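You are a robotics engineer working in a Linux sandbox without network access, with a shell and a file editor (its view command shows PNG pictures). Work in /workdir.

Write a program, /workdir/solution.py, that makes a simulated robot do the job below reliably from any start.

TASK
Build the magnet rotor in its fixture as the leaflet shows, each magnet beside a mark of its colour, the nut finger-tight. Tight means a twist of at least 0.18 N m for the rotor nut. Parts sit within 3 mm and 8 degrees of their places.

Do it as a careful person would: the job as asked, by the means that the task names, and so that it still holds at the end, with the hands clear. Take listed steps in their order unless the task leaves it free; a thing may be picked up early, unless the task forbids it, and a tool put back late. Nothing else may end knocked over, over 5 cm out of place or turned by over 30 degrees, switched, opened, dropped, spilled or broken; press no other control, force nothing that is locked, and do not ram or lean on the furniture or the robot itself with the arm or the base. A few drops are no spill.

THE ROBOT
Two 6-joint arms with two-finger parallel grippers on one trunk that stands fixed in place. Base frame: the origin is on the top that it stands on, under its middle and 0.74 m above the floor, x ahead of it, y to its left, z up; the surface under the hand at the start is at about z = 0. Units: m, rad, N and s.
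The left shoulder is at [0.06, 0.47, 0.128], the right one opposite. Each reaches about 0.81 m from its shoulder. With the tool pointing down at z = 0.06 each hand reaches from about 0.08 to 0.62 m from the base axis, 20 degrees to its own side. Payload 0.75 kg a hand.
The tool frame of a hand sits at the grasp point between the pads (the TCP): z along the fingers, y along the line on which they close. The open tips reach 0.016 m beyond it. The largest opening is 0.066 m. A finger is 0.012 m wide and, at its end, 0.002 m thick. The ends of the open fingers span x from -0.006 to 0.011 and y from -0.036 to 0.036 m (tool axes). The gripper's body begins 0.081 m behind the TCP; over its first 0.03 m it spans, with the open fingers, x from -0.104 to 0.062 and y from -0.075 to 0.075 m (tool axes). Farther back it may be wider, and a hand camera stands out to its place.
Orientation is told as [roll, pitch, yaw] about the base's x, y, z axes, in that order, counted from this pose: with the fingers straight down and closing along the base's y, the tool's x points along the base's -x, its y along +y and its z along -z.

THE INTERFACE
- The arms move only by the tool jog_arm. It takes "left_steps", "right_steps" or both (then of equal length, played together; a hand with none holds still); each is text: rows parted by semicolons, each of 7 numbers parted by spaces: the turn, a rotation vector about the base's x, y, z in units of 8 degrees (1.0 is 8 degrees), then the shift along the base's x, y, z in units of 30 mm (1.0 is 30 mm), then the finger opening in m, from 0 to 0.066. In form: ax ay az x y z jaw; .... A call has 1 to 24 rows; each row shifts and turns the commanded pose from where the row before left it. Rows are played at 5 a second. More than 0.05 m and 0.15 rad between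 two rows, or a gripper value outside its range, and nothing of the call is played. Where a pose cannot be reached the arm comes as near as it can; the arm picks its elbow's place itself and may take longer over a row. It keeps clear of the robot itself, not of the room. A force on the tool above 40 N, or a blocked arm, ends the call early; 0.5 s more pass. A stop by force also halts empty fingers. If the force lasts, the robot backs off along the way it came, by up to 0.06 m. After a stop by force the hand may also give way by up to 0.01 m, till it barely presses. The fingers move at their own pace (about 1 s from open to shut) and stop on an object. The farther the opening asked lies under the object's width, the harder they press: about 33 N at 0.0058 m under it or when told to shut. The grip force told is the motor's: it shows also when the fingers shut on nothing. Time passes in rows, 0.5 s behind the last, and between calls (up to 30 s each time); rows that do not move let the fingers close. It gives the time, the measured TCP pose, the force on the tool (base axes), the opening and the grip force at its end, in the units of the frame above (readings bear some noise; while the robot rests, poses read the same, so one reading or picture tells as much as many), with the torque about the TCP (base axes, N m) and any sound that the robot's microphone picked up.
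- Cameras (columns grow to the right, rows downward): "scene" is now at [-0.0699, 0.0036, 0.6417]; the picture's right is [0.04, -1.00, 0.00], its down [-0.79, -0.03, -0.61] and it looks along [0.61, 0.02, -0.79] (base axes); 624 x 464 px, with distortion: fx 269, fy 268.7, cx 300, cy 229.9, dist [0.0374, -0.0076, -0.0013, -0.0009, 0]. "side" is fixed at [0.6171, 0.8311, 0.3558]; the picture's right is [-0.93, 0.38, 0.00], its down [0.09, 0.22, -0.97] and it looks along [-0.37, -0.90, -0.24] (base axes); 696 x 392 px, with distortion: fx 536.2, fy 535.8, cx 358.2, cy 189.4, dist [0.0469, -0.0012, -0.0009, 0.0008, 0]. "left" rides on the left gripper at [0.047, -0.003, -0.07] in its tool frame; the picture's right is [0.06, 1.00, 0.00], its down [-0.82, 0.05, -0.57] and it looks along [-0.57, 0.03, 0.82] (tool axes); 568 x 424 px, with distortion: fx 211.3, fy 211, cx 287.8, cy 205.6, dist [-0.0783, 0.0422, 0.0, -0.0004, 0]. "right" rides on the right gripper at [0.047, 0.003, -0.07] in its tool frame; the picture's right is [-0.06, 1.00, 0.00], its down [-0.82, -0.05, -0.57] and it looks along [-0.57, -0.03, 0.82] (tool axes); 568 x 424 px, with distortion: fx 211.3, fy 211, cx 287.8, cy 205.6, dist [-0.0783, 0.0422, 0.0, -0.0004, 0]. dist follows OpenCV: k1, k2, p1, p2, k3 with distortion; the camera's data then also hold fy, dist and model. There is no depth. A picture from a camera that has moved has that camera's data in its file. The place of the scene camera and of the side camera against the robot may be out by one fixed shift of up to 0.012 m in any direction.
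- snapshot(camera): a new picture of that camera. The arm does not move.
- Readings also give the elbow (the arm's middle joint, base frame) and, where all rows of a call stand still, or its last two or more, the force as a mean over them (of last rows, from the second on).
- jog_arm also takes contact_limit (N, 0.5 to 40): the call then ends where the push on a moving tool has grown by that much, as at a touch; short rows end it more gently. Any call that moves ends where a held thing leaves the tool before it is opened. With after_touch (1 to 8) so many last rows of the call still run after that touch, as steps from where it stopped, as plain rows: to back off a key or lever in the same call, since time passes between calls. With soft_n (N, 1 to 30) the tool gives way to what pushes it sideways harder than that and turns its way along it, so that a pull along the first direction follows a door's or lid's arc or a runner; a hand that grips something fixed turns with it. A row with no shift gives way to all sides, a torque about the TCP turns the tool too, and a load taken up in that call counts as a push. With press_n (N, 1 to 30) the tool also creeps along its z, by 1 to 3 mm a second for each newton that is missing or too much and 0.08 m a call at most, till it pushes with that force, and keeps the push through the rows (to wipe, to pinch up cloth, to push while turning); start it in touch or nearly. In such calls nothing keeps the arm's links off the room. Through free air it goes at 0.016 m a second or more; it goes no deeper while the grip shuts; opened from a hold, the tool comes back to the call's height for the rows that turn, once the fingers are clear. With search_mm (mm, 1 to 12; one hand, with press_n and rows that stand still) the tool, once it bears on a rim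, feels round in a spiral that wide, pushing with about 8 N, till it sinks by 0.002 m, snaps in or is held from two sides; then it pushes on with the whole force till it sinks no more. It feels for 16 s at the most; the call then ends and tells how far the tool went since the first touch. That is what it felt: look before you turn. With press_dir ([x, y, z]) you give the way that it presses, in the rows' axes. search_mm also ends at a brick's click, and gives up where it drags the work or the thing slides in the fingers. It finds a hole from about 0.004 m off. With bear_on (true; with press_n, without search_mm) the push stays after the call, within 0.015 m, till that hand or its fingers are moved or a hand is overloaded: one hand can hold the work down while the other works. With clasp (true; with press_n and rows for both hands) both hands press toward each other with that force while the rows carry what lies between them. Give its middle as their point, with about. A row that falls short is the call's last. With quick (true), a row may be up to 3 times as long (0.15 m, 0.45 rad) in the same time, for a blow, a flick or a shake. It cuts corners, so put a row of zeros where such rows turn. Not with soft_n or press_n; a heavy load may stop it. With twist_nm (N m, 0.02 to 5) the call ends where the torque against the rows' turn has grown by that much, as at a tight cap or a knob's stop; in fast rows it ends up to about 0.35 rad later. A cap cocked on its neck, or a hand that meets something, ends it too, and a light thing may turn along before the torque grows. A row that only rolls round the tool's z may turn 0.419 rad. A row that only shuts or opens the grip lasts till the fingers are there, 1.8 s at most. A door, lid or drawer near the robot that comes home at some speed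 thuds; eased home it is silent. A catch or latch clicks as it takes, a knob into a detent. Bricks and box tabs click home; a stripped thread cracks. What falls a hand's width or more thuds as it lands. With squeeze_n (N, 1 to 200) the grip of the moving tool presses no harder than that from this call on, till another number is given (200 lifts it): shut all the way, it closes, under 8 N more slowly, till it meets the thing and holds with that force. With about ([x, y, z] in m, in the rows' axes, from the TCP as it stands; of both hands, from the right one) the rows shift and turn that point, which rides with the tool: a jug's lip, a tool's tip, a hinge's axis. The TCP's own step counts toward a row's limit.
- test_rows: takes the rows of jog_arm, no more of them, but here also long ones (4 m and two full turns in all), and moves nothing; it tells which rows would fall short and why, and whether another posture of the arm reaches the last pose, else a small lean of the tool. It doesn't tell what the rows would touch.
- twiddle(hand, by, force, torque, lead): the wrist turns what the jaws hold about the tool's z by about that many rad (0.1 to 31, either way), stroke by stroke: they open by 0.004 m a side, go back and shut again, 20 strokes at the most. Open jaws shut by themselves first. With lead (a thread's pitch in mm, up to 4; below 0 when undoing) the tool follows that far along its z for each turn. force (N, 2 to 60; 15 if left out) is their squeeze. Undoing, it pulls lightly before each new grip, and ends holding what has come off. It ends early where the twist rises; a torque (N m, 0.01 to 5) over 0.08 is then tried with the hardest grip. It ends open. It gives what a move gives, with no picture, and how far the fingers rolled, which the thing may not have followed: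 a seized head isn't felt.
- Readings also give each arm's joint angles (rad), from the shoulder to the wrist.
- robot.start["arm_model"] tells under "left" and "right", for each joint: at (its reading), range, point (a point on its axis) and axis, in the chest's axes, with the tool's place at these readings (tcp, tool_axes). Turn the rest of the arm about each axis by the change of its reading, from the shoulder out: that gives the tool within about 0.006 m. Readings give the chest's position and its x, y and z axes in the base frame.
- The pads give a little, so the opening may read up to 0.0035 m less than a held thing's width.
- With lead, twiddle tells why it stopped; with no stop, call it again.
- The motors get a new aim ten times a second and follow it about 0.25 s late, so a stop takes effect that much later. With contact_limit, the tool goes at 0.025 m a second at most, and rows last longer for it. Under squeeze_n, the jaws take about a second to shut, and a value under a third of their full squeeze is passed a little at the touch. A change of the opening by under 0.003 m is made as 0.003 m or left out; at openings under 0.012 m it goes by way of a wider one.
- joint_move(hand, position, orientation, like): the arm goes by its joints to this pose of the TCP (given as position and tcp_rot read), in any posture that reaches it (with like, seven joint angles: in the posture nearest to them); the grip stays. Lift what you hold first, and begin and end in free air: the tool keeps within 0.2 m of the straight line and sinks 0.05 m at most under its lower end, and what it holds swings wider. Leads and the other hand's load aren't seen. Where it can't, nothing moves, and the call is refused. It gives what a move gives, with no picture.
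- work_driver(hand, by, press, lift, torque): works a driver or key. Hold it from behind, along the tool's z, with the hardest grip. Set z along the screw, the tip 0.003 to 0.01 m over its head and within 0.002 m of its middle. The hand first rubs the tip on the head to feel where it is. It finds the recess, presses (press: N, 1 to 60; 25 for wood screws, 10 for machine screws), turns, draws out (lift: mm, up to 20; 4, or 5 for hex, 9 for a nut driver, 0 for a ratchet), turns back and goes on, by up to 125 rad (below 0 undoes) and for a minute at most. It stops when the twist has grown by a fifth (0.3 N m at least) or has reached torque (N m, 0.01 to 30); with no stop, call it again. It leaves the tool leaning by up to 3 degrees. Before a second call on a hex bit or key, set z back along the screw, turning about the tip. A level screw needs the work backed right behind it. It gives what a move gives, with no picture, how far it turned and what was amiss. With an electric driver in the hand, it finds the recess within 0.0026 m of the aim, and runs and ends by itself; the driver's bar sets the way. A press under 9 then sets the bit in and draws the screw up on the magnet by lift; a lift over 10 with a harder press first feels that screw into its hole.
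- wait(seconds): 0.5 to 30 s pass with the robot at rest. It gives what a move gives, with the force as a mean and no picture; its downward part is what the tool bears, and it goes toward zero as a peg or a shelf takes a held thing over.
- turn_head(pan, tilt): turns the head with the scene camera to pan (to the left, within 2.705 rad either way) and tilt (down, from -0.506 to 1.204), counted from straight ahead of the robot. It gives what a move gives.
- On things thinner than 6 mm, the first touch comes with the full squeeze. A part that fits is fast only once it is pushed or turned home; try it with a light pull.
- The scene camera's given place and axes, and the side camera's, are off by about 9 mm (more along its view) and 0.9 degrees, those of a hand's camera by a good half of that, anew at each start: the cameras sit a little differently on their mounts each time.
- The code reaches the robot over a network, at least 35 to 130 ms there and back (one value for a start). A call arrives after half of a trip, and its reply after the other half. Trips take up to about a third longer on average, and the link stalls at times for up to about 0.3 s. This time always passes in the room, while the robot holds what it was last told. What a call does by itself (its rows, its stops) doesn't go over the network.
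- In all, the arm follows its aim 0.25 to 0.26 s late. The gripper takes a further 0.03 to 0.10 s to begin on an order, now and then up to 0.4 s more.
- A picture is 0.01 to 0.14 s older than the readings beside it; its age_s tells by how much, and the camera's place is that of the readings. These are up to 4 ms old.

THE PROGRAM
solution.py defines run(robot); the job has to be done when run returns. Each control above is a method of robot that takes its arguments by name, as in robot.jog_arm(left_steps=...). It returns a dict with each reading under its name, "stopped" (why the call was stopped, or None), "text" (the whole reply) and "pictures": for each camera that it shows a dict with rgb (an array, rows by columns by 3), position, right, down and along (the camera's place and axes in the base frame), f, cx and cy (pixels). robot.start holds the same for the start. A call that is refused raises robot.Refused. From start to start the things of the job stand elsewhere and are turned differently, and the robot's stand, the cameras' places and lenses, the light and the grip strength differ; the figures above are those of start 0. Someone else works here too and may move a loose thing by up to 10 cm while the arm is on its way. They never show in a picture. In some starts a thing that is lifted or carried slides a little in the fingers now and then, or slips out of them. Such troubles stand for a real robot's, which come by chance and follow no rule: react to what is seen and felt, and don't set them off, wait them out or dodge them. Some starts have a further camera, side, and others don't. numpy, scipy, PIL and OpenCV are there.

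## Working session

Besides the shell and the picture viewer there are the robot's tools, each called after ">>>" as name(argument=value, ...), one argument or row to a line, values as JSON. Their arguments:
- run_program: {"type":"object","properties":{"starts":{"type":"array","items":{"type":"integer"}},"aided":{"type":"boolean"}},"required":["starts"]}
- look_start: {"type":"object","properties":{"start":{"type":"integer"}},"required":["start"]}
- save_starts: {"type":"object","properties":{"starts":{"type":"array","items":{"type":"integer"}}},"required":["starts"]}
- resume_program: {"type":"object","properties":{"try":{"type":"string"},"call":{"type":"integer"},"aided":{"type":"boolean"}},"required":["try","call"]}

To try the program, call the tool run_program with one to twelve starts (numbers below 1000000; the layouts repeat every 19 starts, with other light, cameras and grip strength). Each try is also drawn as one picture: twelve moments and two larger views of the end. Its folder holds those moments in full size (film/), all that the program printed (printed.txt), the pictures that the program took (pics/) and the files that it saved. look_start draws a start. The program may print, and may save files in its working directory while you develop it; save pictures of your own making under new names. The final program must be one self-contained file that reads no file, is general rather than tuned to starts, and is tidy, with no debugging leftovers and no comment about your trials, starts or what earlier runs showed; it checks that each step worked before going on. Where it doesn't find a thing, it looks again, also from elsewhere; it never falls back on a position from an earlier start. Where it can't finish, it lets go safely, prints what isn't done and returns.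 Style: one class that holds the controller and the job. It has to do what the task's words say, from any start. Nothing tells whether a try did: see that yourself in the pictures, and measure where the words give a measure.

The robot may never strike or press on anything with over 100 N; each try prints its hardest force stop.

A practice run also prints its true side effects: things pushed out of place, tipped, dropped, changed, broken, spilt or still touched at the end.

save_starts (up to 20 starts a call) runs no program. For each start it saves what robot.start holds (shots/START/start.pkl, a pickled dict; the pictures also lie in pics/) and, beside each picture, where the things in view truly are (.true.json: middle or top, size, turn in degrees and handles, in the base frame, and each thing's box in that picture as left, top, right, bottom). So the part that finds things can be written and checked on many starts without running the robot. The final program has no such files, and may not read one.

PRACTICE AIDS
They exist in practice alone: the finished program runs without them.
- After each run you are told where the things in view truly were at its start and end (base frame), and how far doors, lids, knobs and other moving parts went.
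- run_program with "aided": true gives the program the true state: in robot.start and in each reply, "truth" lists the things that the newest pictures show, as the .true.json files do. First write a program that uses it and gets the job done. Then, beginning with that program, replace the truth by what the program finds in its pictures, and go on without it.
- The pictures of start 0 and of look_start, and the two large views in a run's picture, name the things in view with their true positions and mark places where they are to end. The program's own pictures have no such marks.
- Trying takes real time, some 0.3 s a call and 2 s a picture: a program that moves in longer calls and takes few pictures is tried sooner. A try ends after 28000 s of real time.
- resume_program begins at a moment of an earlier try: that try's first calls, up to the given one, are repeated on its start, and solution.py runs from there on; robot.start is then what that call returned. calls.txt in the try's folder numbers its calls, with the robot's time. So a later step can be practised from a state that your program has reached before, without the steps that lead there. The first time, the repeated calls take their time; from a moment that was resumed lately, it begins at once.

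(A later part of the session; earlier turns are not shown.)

```bash
cd /workdir && sed -n 420,600p src/e_job.py; cat devhook.py d6.py sm.sh
```

```text
                              span, cover, level)
            if seen is not None:
                return seen
        raise Trouble("the core does not show on the shaft")

    def mount(self, arm, slot):
        """Carries the held part to the rotor and fits it."""
        name, item = arm.load, PARTS[arm.load]
        rough = self.seat_of(arm, name, slot)
        plan = self.plan_mounting(arm, name, arm.held, rough)
        if plan is None:
            raise Trouble(f"the {name} cannot be mounted as it is held")
        way_round, seat = inverse(rough) @ plan[1], plan[1]
        self.travel(arm, at_height(seat, self.carry_height(name)) @ inverse(arm.held))
        for attempt in range(8):
            self.settle(arm, pose((item.mouth + 0.013) * Z) @ seat, arm.held)
            for last in (False, True):
                self.check_load(arm)
                seat = self.sight_seat(arm, name, slot) @ way_round
                if not last:
                    self.glide(arm, pose((item.mouth + 0.008) * Z) @ seat @ inverse(arm.held), pace=0.003)
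            miss = self.sink(arm, seat, arm.held, item.mouth + 0.002)
            if norm(miss[:2]) > item.aim * (1 + 0.15 * attempt):
                continue
            rolls = np.radians([6, 12, 18] if len(item.turns) == 1 else [3])
            miss = self.sink(arm, seat, arm.held, max(item.mouth - 0.006, item.stop), rolls=rolls)
            if miss[2] < item.mouth - 0.004:
                miss = self.sink(arm, seat, arm.held, item.stop, 0.004, 0.2, 8.0, rolls)
            if miss[2] < item.stop + 0.0045:
                return
            self.glide(arm, pose((item.mouth + 0.013 - miss[2]) * Z) @ self.tool(arm), pace=0.005, free=False)
        raise Trouble(f"the {name} does not go in")

    def pick_magnet(self, colour, slot):
        """Takes the next magnet of a colour from the tray. Returns the arm and whether it can mount the magnet."""
        row = sum(slot_colour(done) == colour for done in self.slots)
        pocket = np.array([0.026 if colour == "blue" else -0.026, 0.044 * (1 - row), TRAY_TOP])
        arm, held, direct = self.plan_pick(colour, self.places["tray"] + pocket, 0.0, slot, self.arms, ("tray",))
        self.take_turn(arm)
        tray = pose(self.places["tray"] + self.shift(arm))
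        arm.jaw = OPEN
        self.travel(arm, self.hover(arm, tray @ pose(pocket) @ inverse(held)))
        tray = self.sight(arm, tray_edges, tray, 30, doubts=(0.002, 0.7 * DEG))
        if tray is None:
            raise Trouble("the magnet tray does not show")
        self.places["tray"] = tray[:3, 3] * [1, 1, 0] - self.shift(arm)
        self.take(arm, colour, at_height(upright(tray) @ pose(pocket), TRAY_TOP), held, TRAY_TOP)
        return arm, direct

    # ------------------------------------------------------------ the job

    def fetch(self, name, slot):
        """Gets a part into a hand that can mount it, by way of the table if need be."""
        for _ in range(3):
            if slot is None:
                self.survey(name)
                arm, direct = self.pick_loose(name)
            elif name in self.places:
                arm, direct = self.pick_standing_magnet(name, slot)
            else:
                arm, direct = self.pick_magnet(name, slot)
            if direct:
                return arm
            self.put_down(arm, slot)
        raise Trouble(f"the {name} cannot be held so that it can be mounted")

    def pick_standing_magnet(self, name, slot):
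        arm, held, direct = self.plan_pick(name, self.places[name], self.last_yaw, slot, self.arms)
        self.take_turn(arm)
        arm.jaw = OPEN
        where = pose(self.places[name] + self.shift(arm)) @ turn(self.last_yaw * Z)
        self.travel(arm, self.hover(arm, where @ inverse(held)))
        seen = self.sight(arm, PARTS[name].edges, where, 30, level=None)
        if seen is None:
            self.places.pop(name)
            raise Trouble(f"the {name} is no longer where it was")
        self.take(arm, name, self.stand_up(seen, name, 0.0, where), held)
        return arm, direct

    def sight_on_rotor(self, arm, name):
        """The pose of a round part that sits on the shaft, and how high it is over its seat."""
        item, rotor = PARTS[name], self.sight_fixture(arm, spared=[name])
        view, seat = hide(self.view, apply(rotor, drum(0.006, 0.126, 0.13))), rotor @ pose(item.seat * Z)
        seen, quality = max((fit(view, item.edges, seat @ pose(height * Z), [0.0004, 0.0004, 0.002] + [0.01] * 3, (3, 2, 1.5))
                             for height in np.arange(0, item.mouth + 0.002, 0.002)), key=lambda result: result[1])
        if quality < 0.45:
            raise Trouble(f"the {name} does not show on the shaft")
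        return seen, (inverse(seat) @ seen)[2, 3]

    def roll_range(self, arm):
        """How far back and how far on the hand can turn where it is, as clockwise angles of its last joint."""
        ends = []
        for step in (-0.1, 0.1):
            joints = arm.joints + arm.errors[:6]
            while True:
                following = joints + step * arm.chain.sense * LAST_JOINT
                points = apply(forward(arm.chain, following)[0], hand_points(0.04))
                if abs(following[5]) > 2.85 or self.clearance(arm, points, PARTS) < 0.012:
                    break
                joints = following
            ends.append(arm.chain.sense * (joints[5] - arm.errors[5]))
        return ends

    def tighten(self, arm):
        """Runs the nut down in strokes, each with a new grip on its flats, until it takes the twist."""
        item, flat = PARTS["nut"], 60 * DEG
        held = inverse(tool_pose((0.0035 + TIPS) * Z, 0.0))
        first, last = self.roll_range(arm)
        arm.load, heights = None, []
        while len(heights) < 8 or heights[-1] < heights[-7] - 0.001:
            self.ease(arm)
            self.grip(arm, approach_opening(item))
            self.roll(arm, -flat * np.floor((arm.chain.sense * arm.joints[5] - first) / flat + 0.1))
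            seen, height = self.sight_on_rotor(arm, "nut")
            heights.append(height)
            nut = pose(seen[:3, 3]) @ turn(heading((self.tool(arm) @ held)[:3, 0]) * Z)
            for _ in range(8):
                miss = gap(self.tool(arm) @ held, nut)[:3]
                if norm(miss * [1, 1, 0.6]) < 0.001:
                    break
                self.nudge(arm, held, np.r_[np.clip(0.6 * miss, -0.002, 0.002), 0, 0, 0])
            self.grip(arm, 0.0)
            if not self.roll(arm, last - arm.chain.sense * arm.joints[5], twist_nm=0.2) and height < 0.0035:
                for _ in range(16):
                    self.roll(arm, 0.02)
                    if arm.twist > TIGHT:
                        return
        raise Trouble("the nut does not run down")

    def fit_part(self, name, slot):
        arm = next((arm for arm in self.arms if arm.load), None) or self.fetch(name, slot)
        self.mount(arm, slot)
        if name == "nut":
            self.tighten(arm)
        self.let_go(arm, PARTS[name])
        self.check_fit(arm, name, slot)
        self.mounted.append(name)
        self.slots += [slot] * (slot is not None)

    def check_fit(self, arm, name, slot):
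        if slot is None:
            seen, height = self.sight_on_rotor(arm, name)
        else:
            seen, height = self.sight_in_slot(arm, name, slot)
        if height > 0.0025:
            raise Trouble(f"the {name} is not home")

    def sight_in_slot(self, arm, name, slot):
        """The pose of a magnet that is in its slot, and how far it stands out."""
        seat = self.sight_core(arm) @ in_slot(slot)
        return seat, 0.0

    def recover(self, slot):
        """Lifts the hands, and stands a part that is still held on the table."""
        for arm in self.arms:
            self.glide(arm, at_height(self.tool(arm), self.highest(arm, self.tool(arm), HOVER + 0.02)), pace=0.008, free=False)
            if arm.load:
                self.put_down(arm, slot)

    def build(self):
        for arm in self.arms:
            self.park(arm)
            self.calibrate_camera(arm)
        self.find_station()
        for name, slot in STEPS:
            for attempt in range(4):
                try:
                    if attempt:
                        self.recover(slot)
                    self.fit_part(name, slot)
                    break
                except Trouble as trouble:
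                    print(trouble)
            else:
                raise Trouble(f"the {name} could not be fitted")
        for arm in self.arms:
            self.park(arm)
import pickle,time
np.set_printoptions(suppress=True,linewidth=200)
def fmt(M): v=gap(np.eye(4),M); return f'{np.round(v[:3]*1e3,1)} {np.round(v[3:]/DEG,1)}'
LOG=open('log.txt','w')
def P(*a): print(*a,file=LOG,flush=True)
VIEWS=[]
def keep(tag,view,*frames):
    VIEWS.append((tag,{k:(v.astype(np.uint8) if k=='image' else v) for k,v in vars(view).items() if k!='light'},frames))
def dump():
    pickle.dump(VIEWS,open('views.pkl','wb'))
import traceback
def instrument(b):
    T0=time.time(); depth=[0]
    def wrap_(name,after):
        f=getattr(b,name)
        def g(*a,**k):
            r=f(*a,**k); t=after(r,*a,**k)
            if t: P(f'{b.last.get("time_s",0):.0f} {name} {t}')
            return r
        setattr(b,name,g)
    note=b.note; b.last={}; b.calls=0
    def n2(r): b.last=r; return note(r)
    b.note=n2
    global fit,locate
    fit0=fit; loc0=locate
    def fit2(view,model,*a,**k):
        r=fit0(view,model,*a,**k); b.q=r[1]; b.fitted=(view,r[0]); return r
    def loc2(view,model,*a,**k):
        r=loc0(view,model,*a,**k); b.q=r[1]; b.fitted=(view,r[0]); return r
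    fit=fit2; locate=loc2
    nm=lambda m: m.__name__ if hasattr(m,'__name__') else m.func.__name__+''.join(str(len(v) if isinstance(v,list) else v) for v in m.keywords.values())
    def s_after(r,arm,model,guess,*a,**k):
        keep(nm(model),b.view,b.fitted[1] if r is None else r,arm.joints.copy(),b.tool(arm)); return f'#{len(VIEWS)-1} {arm.side[0]} {nm(model)} q{b.q:.2f} '+('NONE '+fmt(b.fitted[1]) if r is None else fmt(inverse(guess)@r))
    wrap_('sight',s_after)
    cl=b.check_load
    def cl2(arm,*a):
        h=arm.held; name=arm.load
        try: cl(arm,*a)
        finally: keep('held '+name,b.fitted[0],b.tool(arm)@arm.held,b.tool(arm)); P(f'{b.last["time_s"]:.0f} held #{len(VIEWS)-1} {name} q{fit0(b.fitted[0],PARTS[name].edges,b.tool(arm)@arm.held,[1e-4]*3+[1e-3]*3,(1.5,))[1]:.2f} w{arm.width*1e3:.1f}',fmt(inverse(h)@arm.held))
    b.check_load=cl2
    wrap_('calibrate_camera',lambda r,arm:f'{r} {fmt(arm.mount)}')
    wrap_('survey',lambda r,*a:' '.join(f'{k}{np.round(v[:2]*1e3).astype(int)}' for k,v in b.places.items()))
    wrap_('plan_pick',lambda r,name,*a,**k:f'{name} {r[0].side} direct={r[2]} lean {np.degrees(np.arccos(-r[1][2,2])):.0f}')
    wrap_('find_key',lambda r,*a:f'{np.degrees(heading(r[0][:3,0]))-90:.0f} {r[1]}')
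    wrap_('travel',lambda r,arm,goal,*a,**k:(lambda m:f'miss {np.round(m*1e3,1)}' if norm(m)>.005 else None)(gap(goal,b.tool(arm))[:3]))
    lo=b.sink; gl=b.nudge
    def lo2(arm,seat,held,*a,**k):
        def at(): m=gap(seat,b.tool(arm)@held); return f'({m[0]*1e3:.1f},{m[1]*1e3:.1f},{m[2]*1e3:.1f}|{arm.force[2]:.0f})'
        L=[at()]
        def gl2(arm,held,*mv):
            gl(arm,held,*mv); L.append('~'*(len(mv)>1)+at())
        b.nudge=gl2
        try: return lo(arm,seat,held,*a,**k)
        finally: b.nudge=gl; P(f'{b.last["time_s"]:.0f} sink {arm.load}',' '.join(L),f'F{norm(arm.force):.0f} e{arm.joints[2]:.2f}')
    b.sink=lo2
    le=b.learn_errors
    def le2(arm,*a,**k):
        e=arm.errors.copy(); r=le(arm,*a,**k)
        if b.surprise>12: P(f'   surprise {b.surprise:.0f}',np.round((arm.errors-e)[:6]/DEG,1),'now',np.round(arm.errors[:6]/DEG,1))
        return r
    b.learn_errors=le2
    wrap_('sight_on_rotor',lambda r,arm,name:f'{name} h {r[1]*1e3:.1f}')
    wrap_('sight_in_slot',lambda r,arm,name,slot:f'{name} h {r[1]*1e3:.1f}')
    wrap_('put_down',lambda r,arm,slot:str({k:np.round(v[:2]*1e3) for k,v in b.places.items() if k not in('fixture','tray','stand')}))
    wrap_('roll',lambda r,arm,angle,**k:f'{angle/DEG:.0f} {r} j{arm.joints[5]:.2f} w{arm.width*1e3:.1f} M{arm.twist} F{arm.force}' if angle>0 else None)
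    fp=b.fit_part
    def fp2(*a):
        P('=====',*a)
        try: return fp(*a)
        except Trouble as t: P('!!!!!',t,[f'{f.name}' for f in traceback.extract_tb(t.__traceback__)]); raise
    b.fit_part=fp2
def run(robot):
    b=RotorBuilder(robot); instrument(b)
    try: b.build()
    except Exception: P(traceback.format_exc()[-900:]); print('FAILED',traceback.format_exc()[-200:])
    finally: dump()
for d in runs/$1_*; do echo "## $d $(grep -c . $d/calls.txt) calls"; grep -E '^=====|^!!!!!|put_down|Error|sight_on_rotor|sight_in_slot' $d/log.txt | sed 's/===== //; s/ None//; s/^[0-9]* sight_on_rotor [a-z]* //; s/^[0-9]* sight_in_slot [a-z]* //; s/put_down.*/put_down/; s/'"'"'fp2'"'"', '"'"'fit_part'"'"', //; s/, '"'"'g'"'"'//g' | tr '\n' ';' | cut -c1-1500; echo; done
```

```bash
cd /workdir && cat src/a_geom.py src/b_vision.py
```

```text
"""Builds the magnet rotor: shaft, core, red magnets, blue magnets, balance ring, nut."""
from functools import partial
from itertools import combinations, product
from types import SimpleNamespace

import cv2
import numpy as np
from scipy.ndimage import maximum_filter1d
from scipy.spatial.transform import Rotation

MM, DEG = 1e-3, np.pi / 180
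X, Y, Z = np.eye(3)
DOWN = np.diag([-1.0, 1.0, -1.0])


# ---------------------------------------------------------------- poses (4 x 4 matrices)

def pose(position=(0, 0, 0), axes=None):
    result = np.eye(4)
    result[:3, 3] = position
    if axes is not None:
        result[:3, :3] = axes
    return result


def turn(vector):
    return pose(axes=cv2.Rodrigues(np.asarray(vector, float))[0])


def twist(six):
    return pose(six[:3]) @ turn(six[3:])


def inverse(frame):
    return pose(-frame[:3, :3].T @ frame[:3, 3], frame[:3, :3].T)


def apply(frame, points):
    return np.asarray(points, float) @ frame[:3, :3].T + frame[:3, 3]


def gap(start, end):
    """Shift and rotation vector, in the outer axes, that take one pose to another."""
    return np.r_[end[:3, 3] - start[:3, 3], Rotation.from_matrix(end[:3, :3] @ start[:3, :3].T).as_rotvec()]


def norm(vector):
    return np.linalg.norm(vector, axis=-1)


def wrap(angle, period=2 * np.pi):
    return (angle + period / 2) % period - period / 2


def heading(vector):
    return np.arctan2(vector[1], vector[0])


def bearing(angle):
    return np.array([np.cos(angle), np.sin(angle), 0.0])


def swing(start, end):
    """The least rotation that takes one direction to another."""
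    axis = np.cross(start, end)
    return turn(axis / (norm(axis) + 1e-12) * np.arctan2(norm(axis), np.dot(start, end)))


def upright(frame):
    return pose(frame[:3, 3], swing(frame[:3, 2], Z)[:3, :3] @ frame[:3, :3])


def at_height(frame, height):
    return pose((height - frame[2, 3]) * Z) @ frame


def tool_pose(position, yaw, lean=0.0):
    """Fingers down with the camera behind; a lean tips the fingers forward, along the yaw."""
    return pose(position) @ turn(yaw * Z) @ turn(-lean * Y) @ pose(axes=DOWN)


# ---------------------------------------------------------------- pictures and edge fitting

GAMMA = 2.2


def to_view(picture):
    axes = Rotation.from_matrix(np.c_[picture["right"], picture["down"], picture["along"]]).as_matrix()
    image = np.asarray(picture["rgb"], np.float32)
    return SimpleNamespace(image=image, light=image ** GAMMA, pose=pose(picture["position"], axes),
                           focus=np.array([picture["f"], picture.get("fy", picture["f"])]),
                           middle=np.array([picture["cx"], picture["cy"]]),
                           lens=np.array(picture.get("dist", np.zeros(5)), float), hidden=None)


def project(view, points):
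    local = apply(inverse(view.pose), points)
    x, y = (np.clip(local[..., i] / np.maximum(local[..., 2], 1e-3), -2.2, 2.2) for i in (0, 1))
    r = x * x + y * y
    k1, k2, p1, p2, k3 = view.lens
    scale = 1 + r * (k1 + r * (k2 + r * k3))
    bent = [x * scale + 2 * p1 * x * y + p2 * (r + 2 * x * x), y * scale + p1 * (r + 2 * y * y) + 2 * p2 * x * y]
    return np.stack(bent, -1) * view.focus + view.middle


def sample(image, pixels):
    grid = pixels.astype(np.float32).reshape(-1, pixels.shape[-2], 2)
    values = cv2.remap(image, grid[..., 0], grid[..., 1], cv2.INTER_LINEAR, borderMode=cv2.BORDER_REPLICATE)
    return values.reshape(pixels.shape[:-1] + image.shape[2:])


def in_sight(view, pixels):
    size = np.array(view.image.shape[1::-1])
    inside = ((pixels > 2) & (pixels < size - 3)).all(-1)
    if view.hidden is not None:
        column, row = np.moveaxis(np.clip(pixels, 0, size - 1).astype(int), -1, 0)
        inside &= view.hidden[row, column] == 0
    return inside


def hide(view, *solids):
    """The same view with the convex hulls of some point sets marked as covered."""
    hidden = np.zeros(view.image.shape[:2], np.uint8) if view.hidden is None else view.hidden.copy()
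    for points in solids:
        hull = cv2.convexHull(np.round(project(view, points)).astype(np.int32))
        cv2.fillConvexPoly(hidden, hull, 1)
        cv2.polylines(hidden, [hull], True, 1, 4)
    return SimpleNamespace(**{**vars(view), "hidden": hidden})


def outline_pixels(view, frame, edges):
    """Where edge points fall in the picture, with the outward normal and the tangent there."""
    pixels = project(view, apply(frame, edges[:, :3]))
    along = project(view, apply(frame, edges[:, :3] + 1e-4 * edges[:, 3:6])) - pixels
    along /= norm(along)[:, None] + 1e-12
    return pixels, np.c_[-along[:, 1], along[:, 0]], along


def trace(view, frame, edges, reach):
    """The picture's edge next to each model point, within reach pixels, of the colour step it asks for."""
    pixels, out, along = outline_pixels(view, frame, edges)
    steps = np.arange(-reach - 2, reach + 2.1, 0.5)
    strip = (pixels[:, None, None] + steps[:, None, None] * out[:, None, None]
             + np.array([-1.5, -0.5, 0.5, 1.5])[:, None] * along[:, None, None])
    profile = sample(view.light, strip).mean(2)
    level = (profile.mean((1, 2), keepdims=True) + 20 ** GAMMA) ** (1 - 1 / GAMMA)
    change = (profile[:, 5:-1] - profile[:, 1:-5]) / (GAMMA * level)
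    slope = np.where(edges[:, 6:].any(1)[:, None], (change * edges[:, None, 6:]).sum(-1), 0.4 * norm(change))
    steps, middle = steps[4:-4], slope[:, 1:-1]
    peaks = (middle >= slope[:, 2:]) & (middle > slope[:, :-2]) & (middle > 3)
    merit = peaks * np.sqrt(np.abs(middle)) * np.exp(-0.5 * (steps / reach) ** 2)
    best, rows = merit.argmax(1), np.arange(len(edges))
    before, at, after = (slope[rows, best + i] for i in range(3))
    offset = steps[best] + 0.25 * (before - after) / np.minimum(before - 2 * at + after, -1e-6) * (merit.max(1) > 0)
    visible = in_sight(view, pixels)
    return pixels + offset[:, None] * out, out, visible & (merit.max(1) > 0), visible


def fit(view, model, guess, doubt, reaches=(4, 3, 2, 1.5)):
    """Pose of a model from its edges. doubt: how far the guess may be out along and about its own axes.

    Returns the pose and the share of the visible edge points that agree with it."""
    six, doubt = np.zeros(6), np.asarray(doubt, float)
    for reach in reaches:
        edges = model(apply(inverse(guess @ twist(six)), view.pose[:3, 3]))
        found, out, good, visible = trace(view, guess @ twist(six), edges, reach)
        if good.sum() < 8:
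            return guess, 0.0

        def misses(values):
            return ((project(view, apply(guess @ twist(values), edges[good, :3])) - found[good]) * out[good]).sum(1)

        slopes = np.array([(misses(six + 1e-5 * unit) - misses(six)) / 1e-5 for unit in np.eye(6)]).T
        for _ in range(5):
            miss = misses(six)
            weight = 1 / (1 + (miss / (reach / 4)) ** 2) / max(0.8, reach / 2) ** 2
            six -= np.linalg.solve(slopes.T @ (slopes * weight[:, None]) + np.diag(doubt ** -2),
                                   slopes.T @ (weight * miss) + six / doubt ** 2)
    agree = np.sum(np.abs(misses(six)) < 0.8)
    return guess @ twist(six), agree / max(visible.sum(), 0.3 * len(edges))


def support(view, frame, model):
    """How much of a model's colour steps the picture shows at this very pose."""
    edges = model(apply(inverse(frame), view.pose[:3, 3]))
    if not len(edges):
        return 0.0
    pixels, out, _ = outline_pixels(view, frame, edges)
    left, right = sample(view.image, np.stack([pixels - 1.2 * out, pixels + 1.2 * out]))
    return np.clip(((right - left) * edges[:, 6:]).sum(1), -8, 12) @ in_sight(view, pixels)


def best_turn(sightings, model, period=2 * np.pi):
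    """The turn about a thing's own axis that its pictures support best, and the lead over any other."""
    angles = np.arange(0, period, 2 * DEG)
    scores = np.array([sum(support(view, frame @ turn(angle * Z), model) for view, frame in sightings)
                       for angle in angles])
    scores = (2 * scores + np.roll(scores, 1) + np.roll(scores, -1)) / 4
    best = angles[scores.argmax()]
    return best, scores.max() - scores[np.abs(wrap(angles - best, period)) > 20 * DEG].max()


def slide(view, model, guess, span):
    """Shifts a guess across the line of sight, by up to span pixels, to where its edges fit best."""
    edges = model(apply(inverse(guess), view.pose[:3, 3]))
    pixels, out, _ = outline_pixels(view, guess, edges)
    smooth = cv2.GaussianBlur(view.image, (0, 0), 1.3)
    slopes = np.stack([cv2.Sobel(smooth, -1, *order) / 8 for order in ((1, 0), (0, 1))], -1)
    if view.hidden is not None:
        slopes[view.hidden > 0] = 0
    slopes = np.pad(slopes, ((2 * span, 2 * span), (2 * span, 2 * span), (0, 0), (0, 0)))
    votes = np.zeros((2 * span + 1, 2 * span + 1))
    for (column, row), normal, colour in zip(np.round(pixels).astype(int) + span, out, edges[:, 6:]):
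        patch = slopes[max(row, 0):row + 2 * span + 1, max(column, 0):column + 2 * span + 1]
        if min(row, column) >= 0 and patch.shape[:2] == votes.shape:
            across = patch @ normal
            step = across @ colour if colour.any() else 0.3 * norm(across)
            votes += np.clip(step, -2, 5) - np.minimum(0.15 * norm(patch @ [normal[1], -normal[0]]), 2.5)
    row, column = np.unravel_index(votes.argmax(), votes.shape)
    centre = apply(guess, edges[:, :3].mean(0))
    sight = centre - view.pose[:3, 3]
    across = np.linalg.svd(sight[None])[2][1:]
    per_metre = (project(view, centre + 1e-4 * across) - project(view, centre)) / 1e-4
    return pose(np.linalg.solve(per_metre.T, [column - span, row - span]) @ across) @ guess


def locate(view, model, guess, span):
    """The pose of a model that shows within span pixels of a guess, and the quality of that fit."""
    results = []
    for start in (slide(view, model, guess, span), guess):
        rough, _ = fit(view, model, start, [0.015] * 3 + [0.05] * 3, (8, 5, 3))
        results.append(fit(view, model, rough, [0.01] * 3 + [0.03] * 3))
        if results[-1][1] > 0.85:
            break
    return max(results, key=lambda result: result[1])


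# Edge models are rows of point, tangent and the colour step from the tangent's left to its right.
ANY = (0.0, 0.0, 0.0)
TO_TABLE = (-1.0, 1.0, 0.0)
TO_BRIGHT = (0.2, 0.2, 0.2)
TO_DARK = (-0.2, -0.2, -0.2)
FROM_BRASS = (-0.9, 0.5, 0.3)
FROM_YELLOW = (-0.25, -0.25, 0.5)
FROM_COLOUR = {"red": (-0.5, 0.25, 0.25), "blue": (0.4, 0.1, -0.5)}


def line(start, end, count, step, trim=0.12):
    start, end = np.array(start, float), np.array(end, float)
    share = np.linspace(trim, 1 - trim, count)[:, None]
    return np.c_[start + share * (end - start), np.tile(np.r_[(end - start) / norm(end - start), step], (count, 1))]


def arc(radius, height, count, step, first=0.0, last=2 * np.pi):
    angle = first + (last - first) * (np.arange(count) + 0.5) / count
    cos, sin = np.cos(angle), np.sin(angle)
    return np.c_[radius * cos, radius * sin, np.full(count, height), -sin, cos, 0 * cos, np.tile(step, (count, 1))]


def oblong(x0, x1, half, height, counts, step, trim=0.15):
    corners = [(x0, -half, height), (x1, -half, height), (x1, half, height), (x0, half, height)]
    return np.vstack([line(corners[i], corners[(i + 1) % 4], counts[i % 2], step, trim) for i in range(4)])


def flanks(eye, radius, low, high, count, step):
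    """The two lines along which an upright cylinder is seen to end."""
    spread = np.arccos(min(radius / max(norm(eye[:2]), 1e-6), 1.0))
    right, left = (radius * bearing(heading(eye) + side * spread) for side in (1, -1))
    return np.vstack([line(right + low * Z, right + high * Z, count, step),
                      line(left + high * Z, left + low * Z, count, step)])


def moved(frame, edges):
    return np.c_[apply(frame, edges[:, :3]), edges[:, 3:6] @ frame[:3, :3].T, edges[:, 6:]]
```

```bash
cd /workdir && cat src/c_models.py src/c_search.py
```

```text
# ---------------------------------------------------------------- the things of the job
# Each has its origin in the middle of its foot. Keys and keyways point along -x.

PLATE_TOP, BOSS_TOP, COLLAR_TOP, SHAFT_TOP = 0.010, 0.038, 0.047, 0.120
CORE_HEIGHT, RING_HEIGHT, NUT_HEIGHT = 0.040, 0.009, 0.011
MAGNET = np.array([0.018, 0.005, 0.040])
SLOT_RADIUS, TRAY_TOP, POCKET, STAND_TOP, TIPS = 0.021, 0.006, 0.016, 0.045, 0.0157


def plate_edges(eye, half_x, half_y, rim):
    sides = []
    for k, (out, along) in enumerate([(half_x, half_y), (half_y, half_x)] * 2):
        height = 0.001 if eye @ bearing(k * np.pi / 2) > out else rim
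        side = line((out, -along, height), (out, along, height), 18, TO_TABLE, 0.08)
        sides.append(moved(turn(k * np.pi / 2 * Z), side))
    return np.vstack(sides)


def base_edges(eye):
    return np.vstack([plate_edges(eye, 0.05, 0.06, 0.0086),
                      oblong(-0.0429, -0.033, 0.0279, PLATE_TOP, (3, 16), FROM_YELLOW)])


def fixture_edges(eye):
    top = BOSS_TOP - 0.0003
    flat = line((0.022, -0.0125, top), (0.022, 0.0125, top), 8, TO_DARK)
    return np.vstack([base_edges(eye), arc(0.00713, top, 16, TO_BRIGHT, -2.4, 2.4),
                      oblong(-0.0217, -0.0118, 0.0017, top, (4, 1), FROM_YELLOW, 0.25)]
                     + [moved(turn(k * np.pi / 3 * Z), flat) for k in range(6)])


def rim_edges(eye, radius, height):
    """The upper rim of a brass disc, but for the stretch where its side shows."""
    skip = np.arccos(min(radius / max(norm(eye[:2]), 1e-6), 1.0))
    return arc(radius, height, 44, FROM_BRASS, heading(eye) + skip, heading(eye) + 2 * np.pi - skip)


def pilot_edges(eye):
    near = heading(eye)
    return np.vstack([arc(0.00454, SHAFT_TOP, 14, ANY), arc(0.00605, 0.1185, 8, ANY, near - 1.2, near + 1.2),
                      flanks(eye, 0.00605, 0.110, 0.118, 4, ANY)])


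def shaft_edges(eye):
    near, rim = heading(eye), rim_edges(eye, 0.028, COLLAR_TOP)
    return np.vstack([rim[rim[:, :3] @ bearing(near) > -0.026], pilot_edges(eye),
                      arc(0.0278, COLLAR_TOP, 8, ANY, near - 0.7, near + 0.7),
                      flanks(eye, 0.00705, 0.096, 0.107, 5, ANY)])


def key_turn(sightings):
    """The turn of the shaft at which pictures show the dark end of its key, and whether they do show it.

    If not, the turn is that of the side which they face least."""
    angles = np.arange(0, 360, 2) * DEG
    heights = np.array([[79.5, 81, 82.5], [71.5, 73, 74.5], [86.5, 87.5, 88.5]]) * MM
    points = -0.008 * np.c_[np.cos(angles), np.sin(angles), 0 * angles] + heights[..., None, None] * Z
    darkness, facing, nearness = np.zeros((3, len(angles)))
    for view, shaft in sightings:
        aside = wrap(angles - heading(-apply(inverse(shaft), view.pose[:3, 3])))
        end, below, above = np.log(sample(view.image, project(view, apply(shaft, points)))[..., 0] + 10).mean(1)
        weight = np.maximum(1 - np.abs(aside) / (55 * DEG), 0)
        darkness += weight * (0.4 * below + 0.6 * above - end)
        facing += weight
        nearness += np.cos(aside)
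    darkness = darkness / (facing + 0.15)
    darkness = sum(np.roll(darkness, step) * (9 - abs(step)) for step in range(-8, 9)) / 81
    best = darkness.argmax()
    shown = darkness[best] > 0.13 and facing[best] > 0.35
    return angles[best if shown else nearness.argmin()], shown


def slot_colour(slot):
    return "red" if slot % 2 else "blue"


def core_rims(eye):
    return np.vstack([arc(0.029, CORE_HEIGHT, 48, ANY), arc(0.0083, CORE_HEIGHT, 16, TO_BRIGHT),
                      arc(0.0186, CORE_HEIGHT, 24, TO_DARK), arc(0.0243, CORE_HEIGHT, 24, TO_BRIGHT)])


def core_edges(eye, filled=()):
    parts = [arc(0.029, CORE_HEIGHT, 48, ANY), arc(0.00815, CORE_HEIGHT, 16, TO_BRIGHT, -2.4, 2.4)]
    for slot in range(6):
        mark = oblong(0.0126, 0.0169, 0.0046, CORE_HEIGHT, (2, 3), FROM_COLOUR[slot_colour(slot)], 0.25)
        mouth = oblong(0.0182, 0.0238, 0.0093, CORE_HEIGHT, (3, 7), TO_BRIGHT)
        parts.append(moved(turn(slot * np.pi / 3 * Z), mark if slot in filled else np.vstack([mark, mouth])))
    return np.vstack(parts)


def keyway_edges(eye):
    return np.vstack([line((-0.0082, y, CORE_HEIGHT), (-0.0109, y, CORE_HEIGHT), 4, TO_BRIGHT if y > 0 else TO_DARK)
                      for y in (0.0027, -0.0027)]
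                     + [line((-0.0109, 0.0027, CORE_HEIGHT), (-0.0109, -0.0027, CORE_HEIGHT), 6, TO_BRIGHT),
                        arc(0.00815, CORE_HEIGHT, 6, TO_DARK, np.pi - 0.25, np.pi + 0.25)])


def ring_edges(eye):
    near = heading(eye)
    return np.vstack([rim_edges(eye, 0.028, RING_HEIGHT), arc(0.0278, RING_HEIGHT, 8, ANY, near - 0.7, near + 0.7),
                      arc(0.0084, RING_HEIGHT, 16, ANY)])


def nut_edges(eye):
    far = heading(-eye)
    return np.vstack([arc(0.01144, NUT_HEIGHT, 36, ANY), arc(0.00844, NUT_HEIGHT, 12, ANY, far - 1.9, far + 1.9),
                      arc(0.00703, 0.0095, 24, ANY), arc(0.00703, 0.0016, 8, ANY, far - 0.8, far + 0.8)])


def hexagon_turn(view, nut):
    """The least turn that puts the nut's corners, which show grey beside its top, on its x axis."""
    rings = np.array([arc(radius, 0.0104, 72, ANY)[:, :3] for radius in (0.0124, 0.0128)])
    pixels = project(view, apply(nut, rings))
    red, green, blue = np.moveaxis(np.log(sample(view.image, pixels) + 10), -1, 0)
    grey, seen = red + blue - 2 * green + 0.15 * green, in_sight(view, pixels)
    return np.angle(np.sum(seen * (grey - np.median(grey)) * np.exp(6j * np.arctan2(rings[..., 1], rings[..., 0])))) / 6


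def magnet_edges(eye, colour, covered=0.0):
    """The outline of a magnet with rounded edges, above the height to which a pocket covers it."""
    rounding, middle = 0.0007, MAGNET * Z / 2
    inner, sides = MAGNET / 2 - rounding, [np.zeros((0, 9))]
    for along, size in zip(np.eye(3), MAGNET):
        for signs in ((1, 1), (1, -1), (-1, 1), (-1, -1)):
            quadrant = signs[0] * np.roll(along, 1) + signs[1] * np.roll(along, 2)
            for way in (along, -along):
                normal = np.cross(way, eye - middle - quadrant * inner)
                if (normal * quadrant >= 0).all():
                    spot = middle + quadrant * inner + rounding * normal / norm(normal)
                    sides.append(line(spot - way * inner, spot + way * inner, 5 + int(size / 0.004),
                                      FROM_COLOUR[colour], 0.08))
    edges = np.vstack(sides)
    return edges[edges[:, 2] >= covered]


def tint(rgb, colour):
    """How strongly pixels have a magnet's colour: above 0.3 on magnets, below 0.2 on all else but the marks."""
    red, green, blue = np.moveaxis(np.log(rgb + 10), -1, 0)
    return red - np.maximum(green, blue) if colour == "red" else blue - np.maximum(green, red)


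def slid_magnet(view, magnet, colour):
    """Where a magnet has slid and swivelled to between the fingers, and how well the picture bears that out.

    The hand's camera sees it edge on: its foot, then a bright side, then a dark top."""
    eye = apply(inverse(magnet), view.pose[:3, 3])
    near = np.sign(eye[0])

    def angle(x, z):
        return np.arctan2(near * (eye[0] - x), eye[2] - z)

    def shows(step):
        return np.tanh(3 * maximum_filter1d(step, 11))

    x, z = (np.interp(np.arange(0, 3, 0.005), range(4), way) * MM
            for way in (near * np.array([32, 9, 9, -28]), [0, 0, 40, 40]))
    steps = np.arange(angle(x[0], z[0]), angle(x[-1], z[-1]), 0.001)
    x, z = (np.interp(steps, angle(x, z), way) for way in (x, z))
    path = np.array([np.c_[x, np.full(len(x), y), z] for y in (-MM, 0, MM)])
    rgb = sample(view.image, project(view, apply(magnet, path))).mean(0)
    strength, light = tint(rgb, colour), np.log(rgb.max(1) + 10)
    strange = np.cumsum(strength < 0.12) / 20
    gain, dimming = np.roll(strength, -6) - np.roll(strength, 6), np.roll(light, 6) - np.roll(light, -6)

    shift, drop, tilt = np.meshgrid(np.arange(-5, 5.1, 0.5) * MM, np.arange(-9, 9.1, 0.5) * MM, np.arange(-45, 46) * DEG)
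    corners = [(shift + across * np.cos(tilt) + up * np.sin(tilt), 0.035 - drop + up * np.cos(tilt) - across * np.sin(tilt))
               for across, up in MM * np.array([(8.7 * near, -34.7), (8.7 * near, 4.7), (-8.7 * near, 4.7)])]
    foot, crease, end = (np.clip((angle(*corner) - steps[0]) * 1000, 9, len(steps) - 9).astype(int) for corner in corners)
    foot = np.minimum(foot, crease)
    scores = (shows(gain)[foot - 7] + shows(dimming)[crease + 6] + shows(-gain)[end - 4]
              - strange[end - 8] + strange[foot + 4])
    change = norm(np.stack([shift / 0.002, drop / 0.005, tilt / 0.3], -1))
    best = np.unravel_index((scores - 0.25 * change).argmax(), scores.shape)
    return magnet @ pose([shift[best], 0, 0.035 - drop[best]]) @ turn(tilt[best] * Y) @ pose(-0.035 * Z), scores[best] / 3


def tray_edges(eye):
    return plate_edges(eye, 0.0475, 0.066, 0.005)


def rotor_edges(eye, built, spared=()):
    """The fixture and the round outlines of the parts that are built in, as far as these or others do not hide them."""
    edges = fixture_edges(eye)
    if "shaft" in built:
        edges = np.vstack([edges, moved(pose(PLATE_TOP * Z), pilot_edges(eye))])
    if "ring" in built:
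        edges = np.vstack([edges, rim_edges(eye, 0.028, PARTS["ring"].seat + RING_HEIGHT)])
    elif "core" in built:
        edges = np.vstack([edges, arc(0.029, PARTS["core"].seat + CORE_HEIGHT, 48, ANY)])
    for name in {*built, *spared} - set(COLOURS):
        for solid in PARTS[name].solids:
            for height in PARTS[name].seat + np.linspace(solid[0, 2], solid[-1, 2], 5):
                share = (height - edges[:, 2:3]) / (eye[2] - edges[:, 2:3])
                crossing = norm(edges[:, :2] + share * (eye[:2] - edges[:, :2]))
                edges = edges[(share[:, 0] < 0.03) | (crossing > norm(solid[0, :2]) + 0.001) | (edges[:, 2] > 0.104)]
    return edges


def finger_edges(opening):
    """Outline of the finger ends, in the tool's frame, as the hand's camera sees it."""
    sides = []
    for side in (1, -1):
        corners = MM * np.array([[12.8, 10.4, -5], [8.75, 1.5, 15.6], [8.75, -0.2, 15.6],
                                 [-1.3, -0.2, 15.7], [-14.4, 3.5, -20]])
        corners = (corners + opening / 2 * Y) * [1, side, 1]
        for first, count in ((0, 14), (2, 8), (3, 14)):
            sides.append(line(*corners[first:first + 2][::side], count, TO_BRIGHT))
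    return np.vstack(sides)


def finger_solids(opening):
    """Corner points of the two fingers, in the tool's frame."""
    layers = [(-1.3, 8.8, 0, 2, 15.7), (-8, 12.5, 1.7, 10.4, -5), (-22, 18, 5, 22, -50)]
    corners = MM * np.array([(x, y, z) for *xs, inner, outer, z in layers for x in xs for y in (inner, outer)])
    return [(corners + opening / 2 * Y) * [1, side, 1] for side in (1, -1)]


def drum(radius, low, high):
    return np.vstack([arc(radius, height, 16, ANY)[:, :3] for height in (low, high)])


def slab(x0, x1, half, height):
    xs, ys = np.linspace(x0, x1, 2 + int((x1 - x0) / 0.015)), np.linspace(-half, half, 2 + int(half / 0.0075))
    return np.array([(x, y, height) for x in xs for y in ys])


def hand_points(opening):
    """Points on the outside of a hand, in the tool's frame."""
    fingers = [(15.7, -2, 9, 2), (5, -7, 11, 6), (-5, -12, 13, 11), (-28, -17, 17, 17), (-50, -22, 22, 22)]
    body = [(-62, -30, 30, 80), (-62, 30, 68, 28), (-78, -110, -30, 34), (-111, -110, 68, 45), (-170, -55, 55, 50)]
    return np.vstack([slab(x0 * MM, x1 * MM, opening / 2 + out * MM, z * MM) for z, x0, x1, out in fingers]
                     + [slab(x0 * MM, x1 * MM, half * MM, z * MM) for z, x0, x1, half in body])


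def part(edges, solids, grips, turns, **sizes):
    """grips: the hand's yaws on it. turns: its yaws that fit the rotor. tips: where the finger ends hold it.
    seat: height of its foot in the rotor. mouth and stop: how far over the seat it starts to fit and is let go.
    aim: how closely it must meet the mouth. doubts: how well a picture tells its height and tilt."""
    return SimpleNamespace(edges=edges, solids=solids, height=max(solid[:, 2].max() for solid in solids),
                           radius=max(norm(solid[:, :2]).max() for solid in solids),
                           grips=np.array(grips) * DEG, turns=np.array(turns) * DEG, **sizes)


COLOURS = ("red", "blue")
ALL_ROUND = range(-160, 181, 20)
PARTS = {
    "shaft": part(shaft_edges, [drum(0.028, 0.041, 0.048), drum(0.011, 0, SHAFT_TOP)],
                  ALL_ROUND, [0], width=0.016, tips=0.070,
                  seat=0.010, mouth=0.028, stop=-0.002, aim=0.0006, doubts=(0.003, 0.3 * DEG)),
    "core": part(core_edges, [drum(0.029, 0, CORE_HEIGHT)], ALL_ROUND, [0], width=0.058, tips=0.020,
                 seat=0.058, mouth=0.072, stop=-0.002, aim=0.0015, doubts=(0.0005, 0.2 * DEG)),
    "ring": part(ring_edges, [drum(0.028, 0, RING_HEIGHT)], ALL_ROUND, ALL_ROUND, width=0.056, tips=0.002,
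                 seat=0.098, mouth=0.032, stop=-0.002, aim=0.0015, doubts=(0.003, 1.5 * DEG)),
    "nut": part(nut_edges, [drum(0.014, 0, NUT_HEIGHT)], range(-120, 181, 60), ALL_ROUND, width=0.024, tips=0.002,
                seat=0.107, mouth=0.023, stop=0.008, aim=0.001, doubts=(0.005, 4 * DEG)),
    **{colour: part(partial(magnet_edges, colour=colour),
                    [np.array(list(product((-0.5, 0.5), (-0.5, 0.5), (0, 1)))) * MAGNET], [0, 180], [0, 180],
                    width=0.005, tips=0.031, seat=0.058, mouth=0.040, stop=0.024, aim=0.0006,
                    doubts=(0.01, 4 * DEG)) for colour in COLOURS},
}
TIGHT = 0.42  # N m as read, which includes the wrist's own friction
STEPS = ([("shaft", None), ("core", None)] + [(slot_colour(slot), slot) for slot in (1, 3, 5, 0, 2, 4)]
         + [("ring", None), ("nut", None)])


def in_slot(slot):
    """A magnet's pose in the core."""
    return np.eye(4) if slot is None else turn(slot * np.pi / 3 * Z) @ pose(SLOT_RADIUS * X) @ turn(np.pi / 2 * Z)


def approach_opening(item):
    return min(item.width + 0.018, OPEN)


def grip_pose(item, yaw, lean):
    """The tool's pose on a part, with the middle of the finger ends near the part's axis."""
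    return tool_pose((item.tips + 0.005 * abs(np.sin(lean))) * Z, yaw, lean) @ pose([-0.002, 0, -TIPS])


# ---------------------------------------------------------------- coarse search over the whole table

CELL = 0.002
CELLS = np.stack(np.meshgrid(np.arange(-0.2, 0.76, CELL), np.arange(-0.56, 0.56, CELL), [0.0], indexing="ij"), -1)[:, :, 0]


def plan(view, height):
    """The picture laid out on a level plane, as maps from 0 to 1 of what each cell looks like."""
    pixels = project(view, CELLS + height * Z)
    seen = in_sight(view, pixels) & (apply(inverse(view.pose), CELLS + height * Z)[..., 2] > 0.05)
    red, green, blue = np.moveaxis(np.log(sample(view.image, pixels) + 12), -1, 0)
    table = seen & (green - red > 0.12) & (green > blue - 0.05)
    if table.sum() < 500:
        table = seen | ~seen
    warm, light = red - green - np.median((red - green)[table]), green - np.median(green[table])
    yellow = (red + green) / 2 - blue - np.median(((red + green) / 2 - blue)[table])
    maps = dict(thing=(warm - 0.05) / 0.13, light=light / 2 + 0.5, yellow=(yellow - 0.05) / 0.25,
                glare=(red - 5.35) / 0.15, red=(red - green - 0.25) / 0.25, blue=(blue - green - 0.15) / 0.2)
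    return SimpleNamespace(**{name: (np.clip(cells, 0, 1) * seen).astype(np.float32) for name, cells in maps.items()})


def band(cells, inner, outer):
    """For each cell, the mean of a map between two distances from it."""
    steps = np.arange(-int(outer / CELL), int(outer / CELL) + 1) * CELL
    distance = np.hypot(steps[:, None], steps)
    kernel = ((distance >= inner) & (distance <= outer)).astype(np.float32)
    return cv2.filter2D(cells, -1, kernel / kernel.sum())


def patch(cells, half_x, half_y, x=0.0, y=0.0):
    """For each cell, the mean of a map over an oblong at some offset from it."""
    means = cv2.blur(cells, (2 * round(half_y / CELL) + 1, 2 * round(half_x / CELL) + 1))
    return np.roll(means, (-round(x / CELL), -round(y / CELL)), (0, 1))


def likeness(view, name):
    """For each cell, how much the picture looks as if the named thing stood there."""
    if name == "fixture":
        top = plan(view, PLATE_TOP)
        ends = np.minimum(*(patch(top.thing * (1 - top.light), 0.025, 0.008, 0, side * 0.048) for side in (1, -1)))
        label = patch(top.yellow * top.thing, 0.003, 0.024, -0.038) - patch(top.yellow, 0.003, 0.024, -0.026)
        return np.minimum(2 * ends, 1) * (label + 0.3) * (1.1 - band(top.thing, 0.08, 0.09))
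    if name == "tray":
        top = plan(view, 0.036)
        return np.minimum(patch(top.red, 0.01, 0.05, -0.026), patch(top.blue, 0.01, 0.05, 0.026)) * 4
    if name == "stand":
        foot, top = plan(view, 0.005), plan(view, STAND_TOP)
        hole = band(top.light, 0.011, 0.016) - band(top.light, 0, 0.005)
        return (patch(foot.thing * np.minimum(2.2 * foot.light, 1), 0.028, 0.028) - band(foot.thing, 0.05, 0.06)
                - band(foot.yellow, 0, 0.028) + 2 * np.minimum(hole, 0.3))
    if name == "nut":
        top = plan(view, NUT_HEIGHT)
        hole = band(top.light, 0.008, 0.011) - band(top.light, 0, 0.004)
        return (band(top.thing, 0.007, 0.012) - 1.5 * band(top.thing, 0.017, 0.023) - band(top.yellow, 0, 0.012)
                + 2 * np.minimum(hole, 0.3) - 0.2)
    top = plan(view, {"shaft": COLLAR_TOP, "core": CORE_HEIGHT, "ring": RING_HEIGHT}[name])
    body, brass = np.maximum(top.thing, top.blue), top.thing * np.maximum(top.yellow, top.glare)
    disc = band(body, 0.012, 0.027) - band(body, 0.032, 0.038)
    if name == "core":
        slots = band(top.light, 0.025, 0.028) + band(top.light, 0.011, 0.016) - 2 * band(top.light, 0.019, 0.023)
        hole = band(top.light, 0.011, 0.016) - band(top.light, 0, 0.005)
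        return disc - band(brass, 0.018, 0.024) + np.minimum(2 * slots, 0.2) + np.minimum(2 * hole, 0.2) - 0.2
    disc = (disc + band(brass, 0.013, 0.026) - band(brass, 0.031, 0.036)) / 2
    if name == "ring":
        return disc * (0.7 + 0.3 * np.minimum(6 * (band(top.light, 0.012, 0.018) - band(top.light, 0, 0.005)), 1))
    thread = plan(view, 0.105)
    return disc * (0.7 + 0.3 * band(thread.thing * (1 - np.maximum(thread.yellow, thread.glare)), 0, 0.005))


def leaflet_distance(view):
    """For each cell, how far it lies from the stretch of table that the standing leaflet covers."""
    top = plan(view, 0.0)
    paper = (cv2.blur(top.thing * (top.light > 0.42) * (CELLS[..., 0] > 0.2), (5, 5)) > 0.5).astype(np.uint8)
    paper = cv2.morphologyEx(paper, cv2.MORPH_OPEN, np.ones((7, 7), np.uint8))
    outlines = cv2.findContours(paper, cv2.RETR_EXTERNAL, cv2.CHAIN_APPROX_SIMPLE)[0]
    large = [outline for outline in outlines if cv2.contourArea(outline) * CELL ** 2 > 0.012]
    paper = cv2.drawContours(np.zeros_like(paper), large, -1, 1, cv2.FILLED)
    paper = cv2.morphologyEx(paper, cv2.MORPH_OPEN, cv2.getStructuringElement(cv2.MORPH_ELLIPSE, (35, 35)))
    return np.minimum(cv2.distanceTransform(1 - paper, cv2.DIST_L2, 5) * CELL - 0.008, 1.0)


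def cell_of(points):
    index = np.clip(np.round((points - CELLS[0, 0])[..., :2] / CELL), 0, np.array(CELLS.shape[:2]) - 1)
    return tuple(np.moveaxis(index.astype(int), -1, 0))


def peaks(scores, count, least):
    """The best places on a map of scores, each with its score."""
    scores, places = scores.copy(), []
    while len(places) < count and scores.max() > least:
        places.append((CELLS[np.unravel_index(scores.argmax(), scores.shape)], scores.max()))
        scores[norm(CELLS - places[-1][0]) < 0.03] = 0
    return places
```

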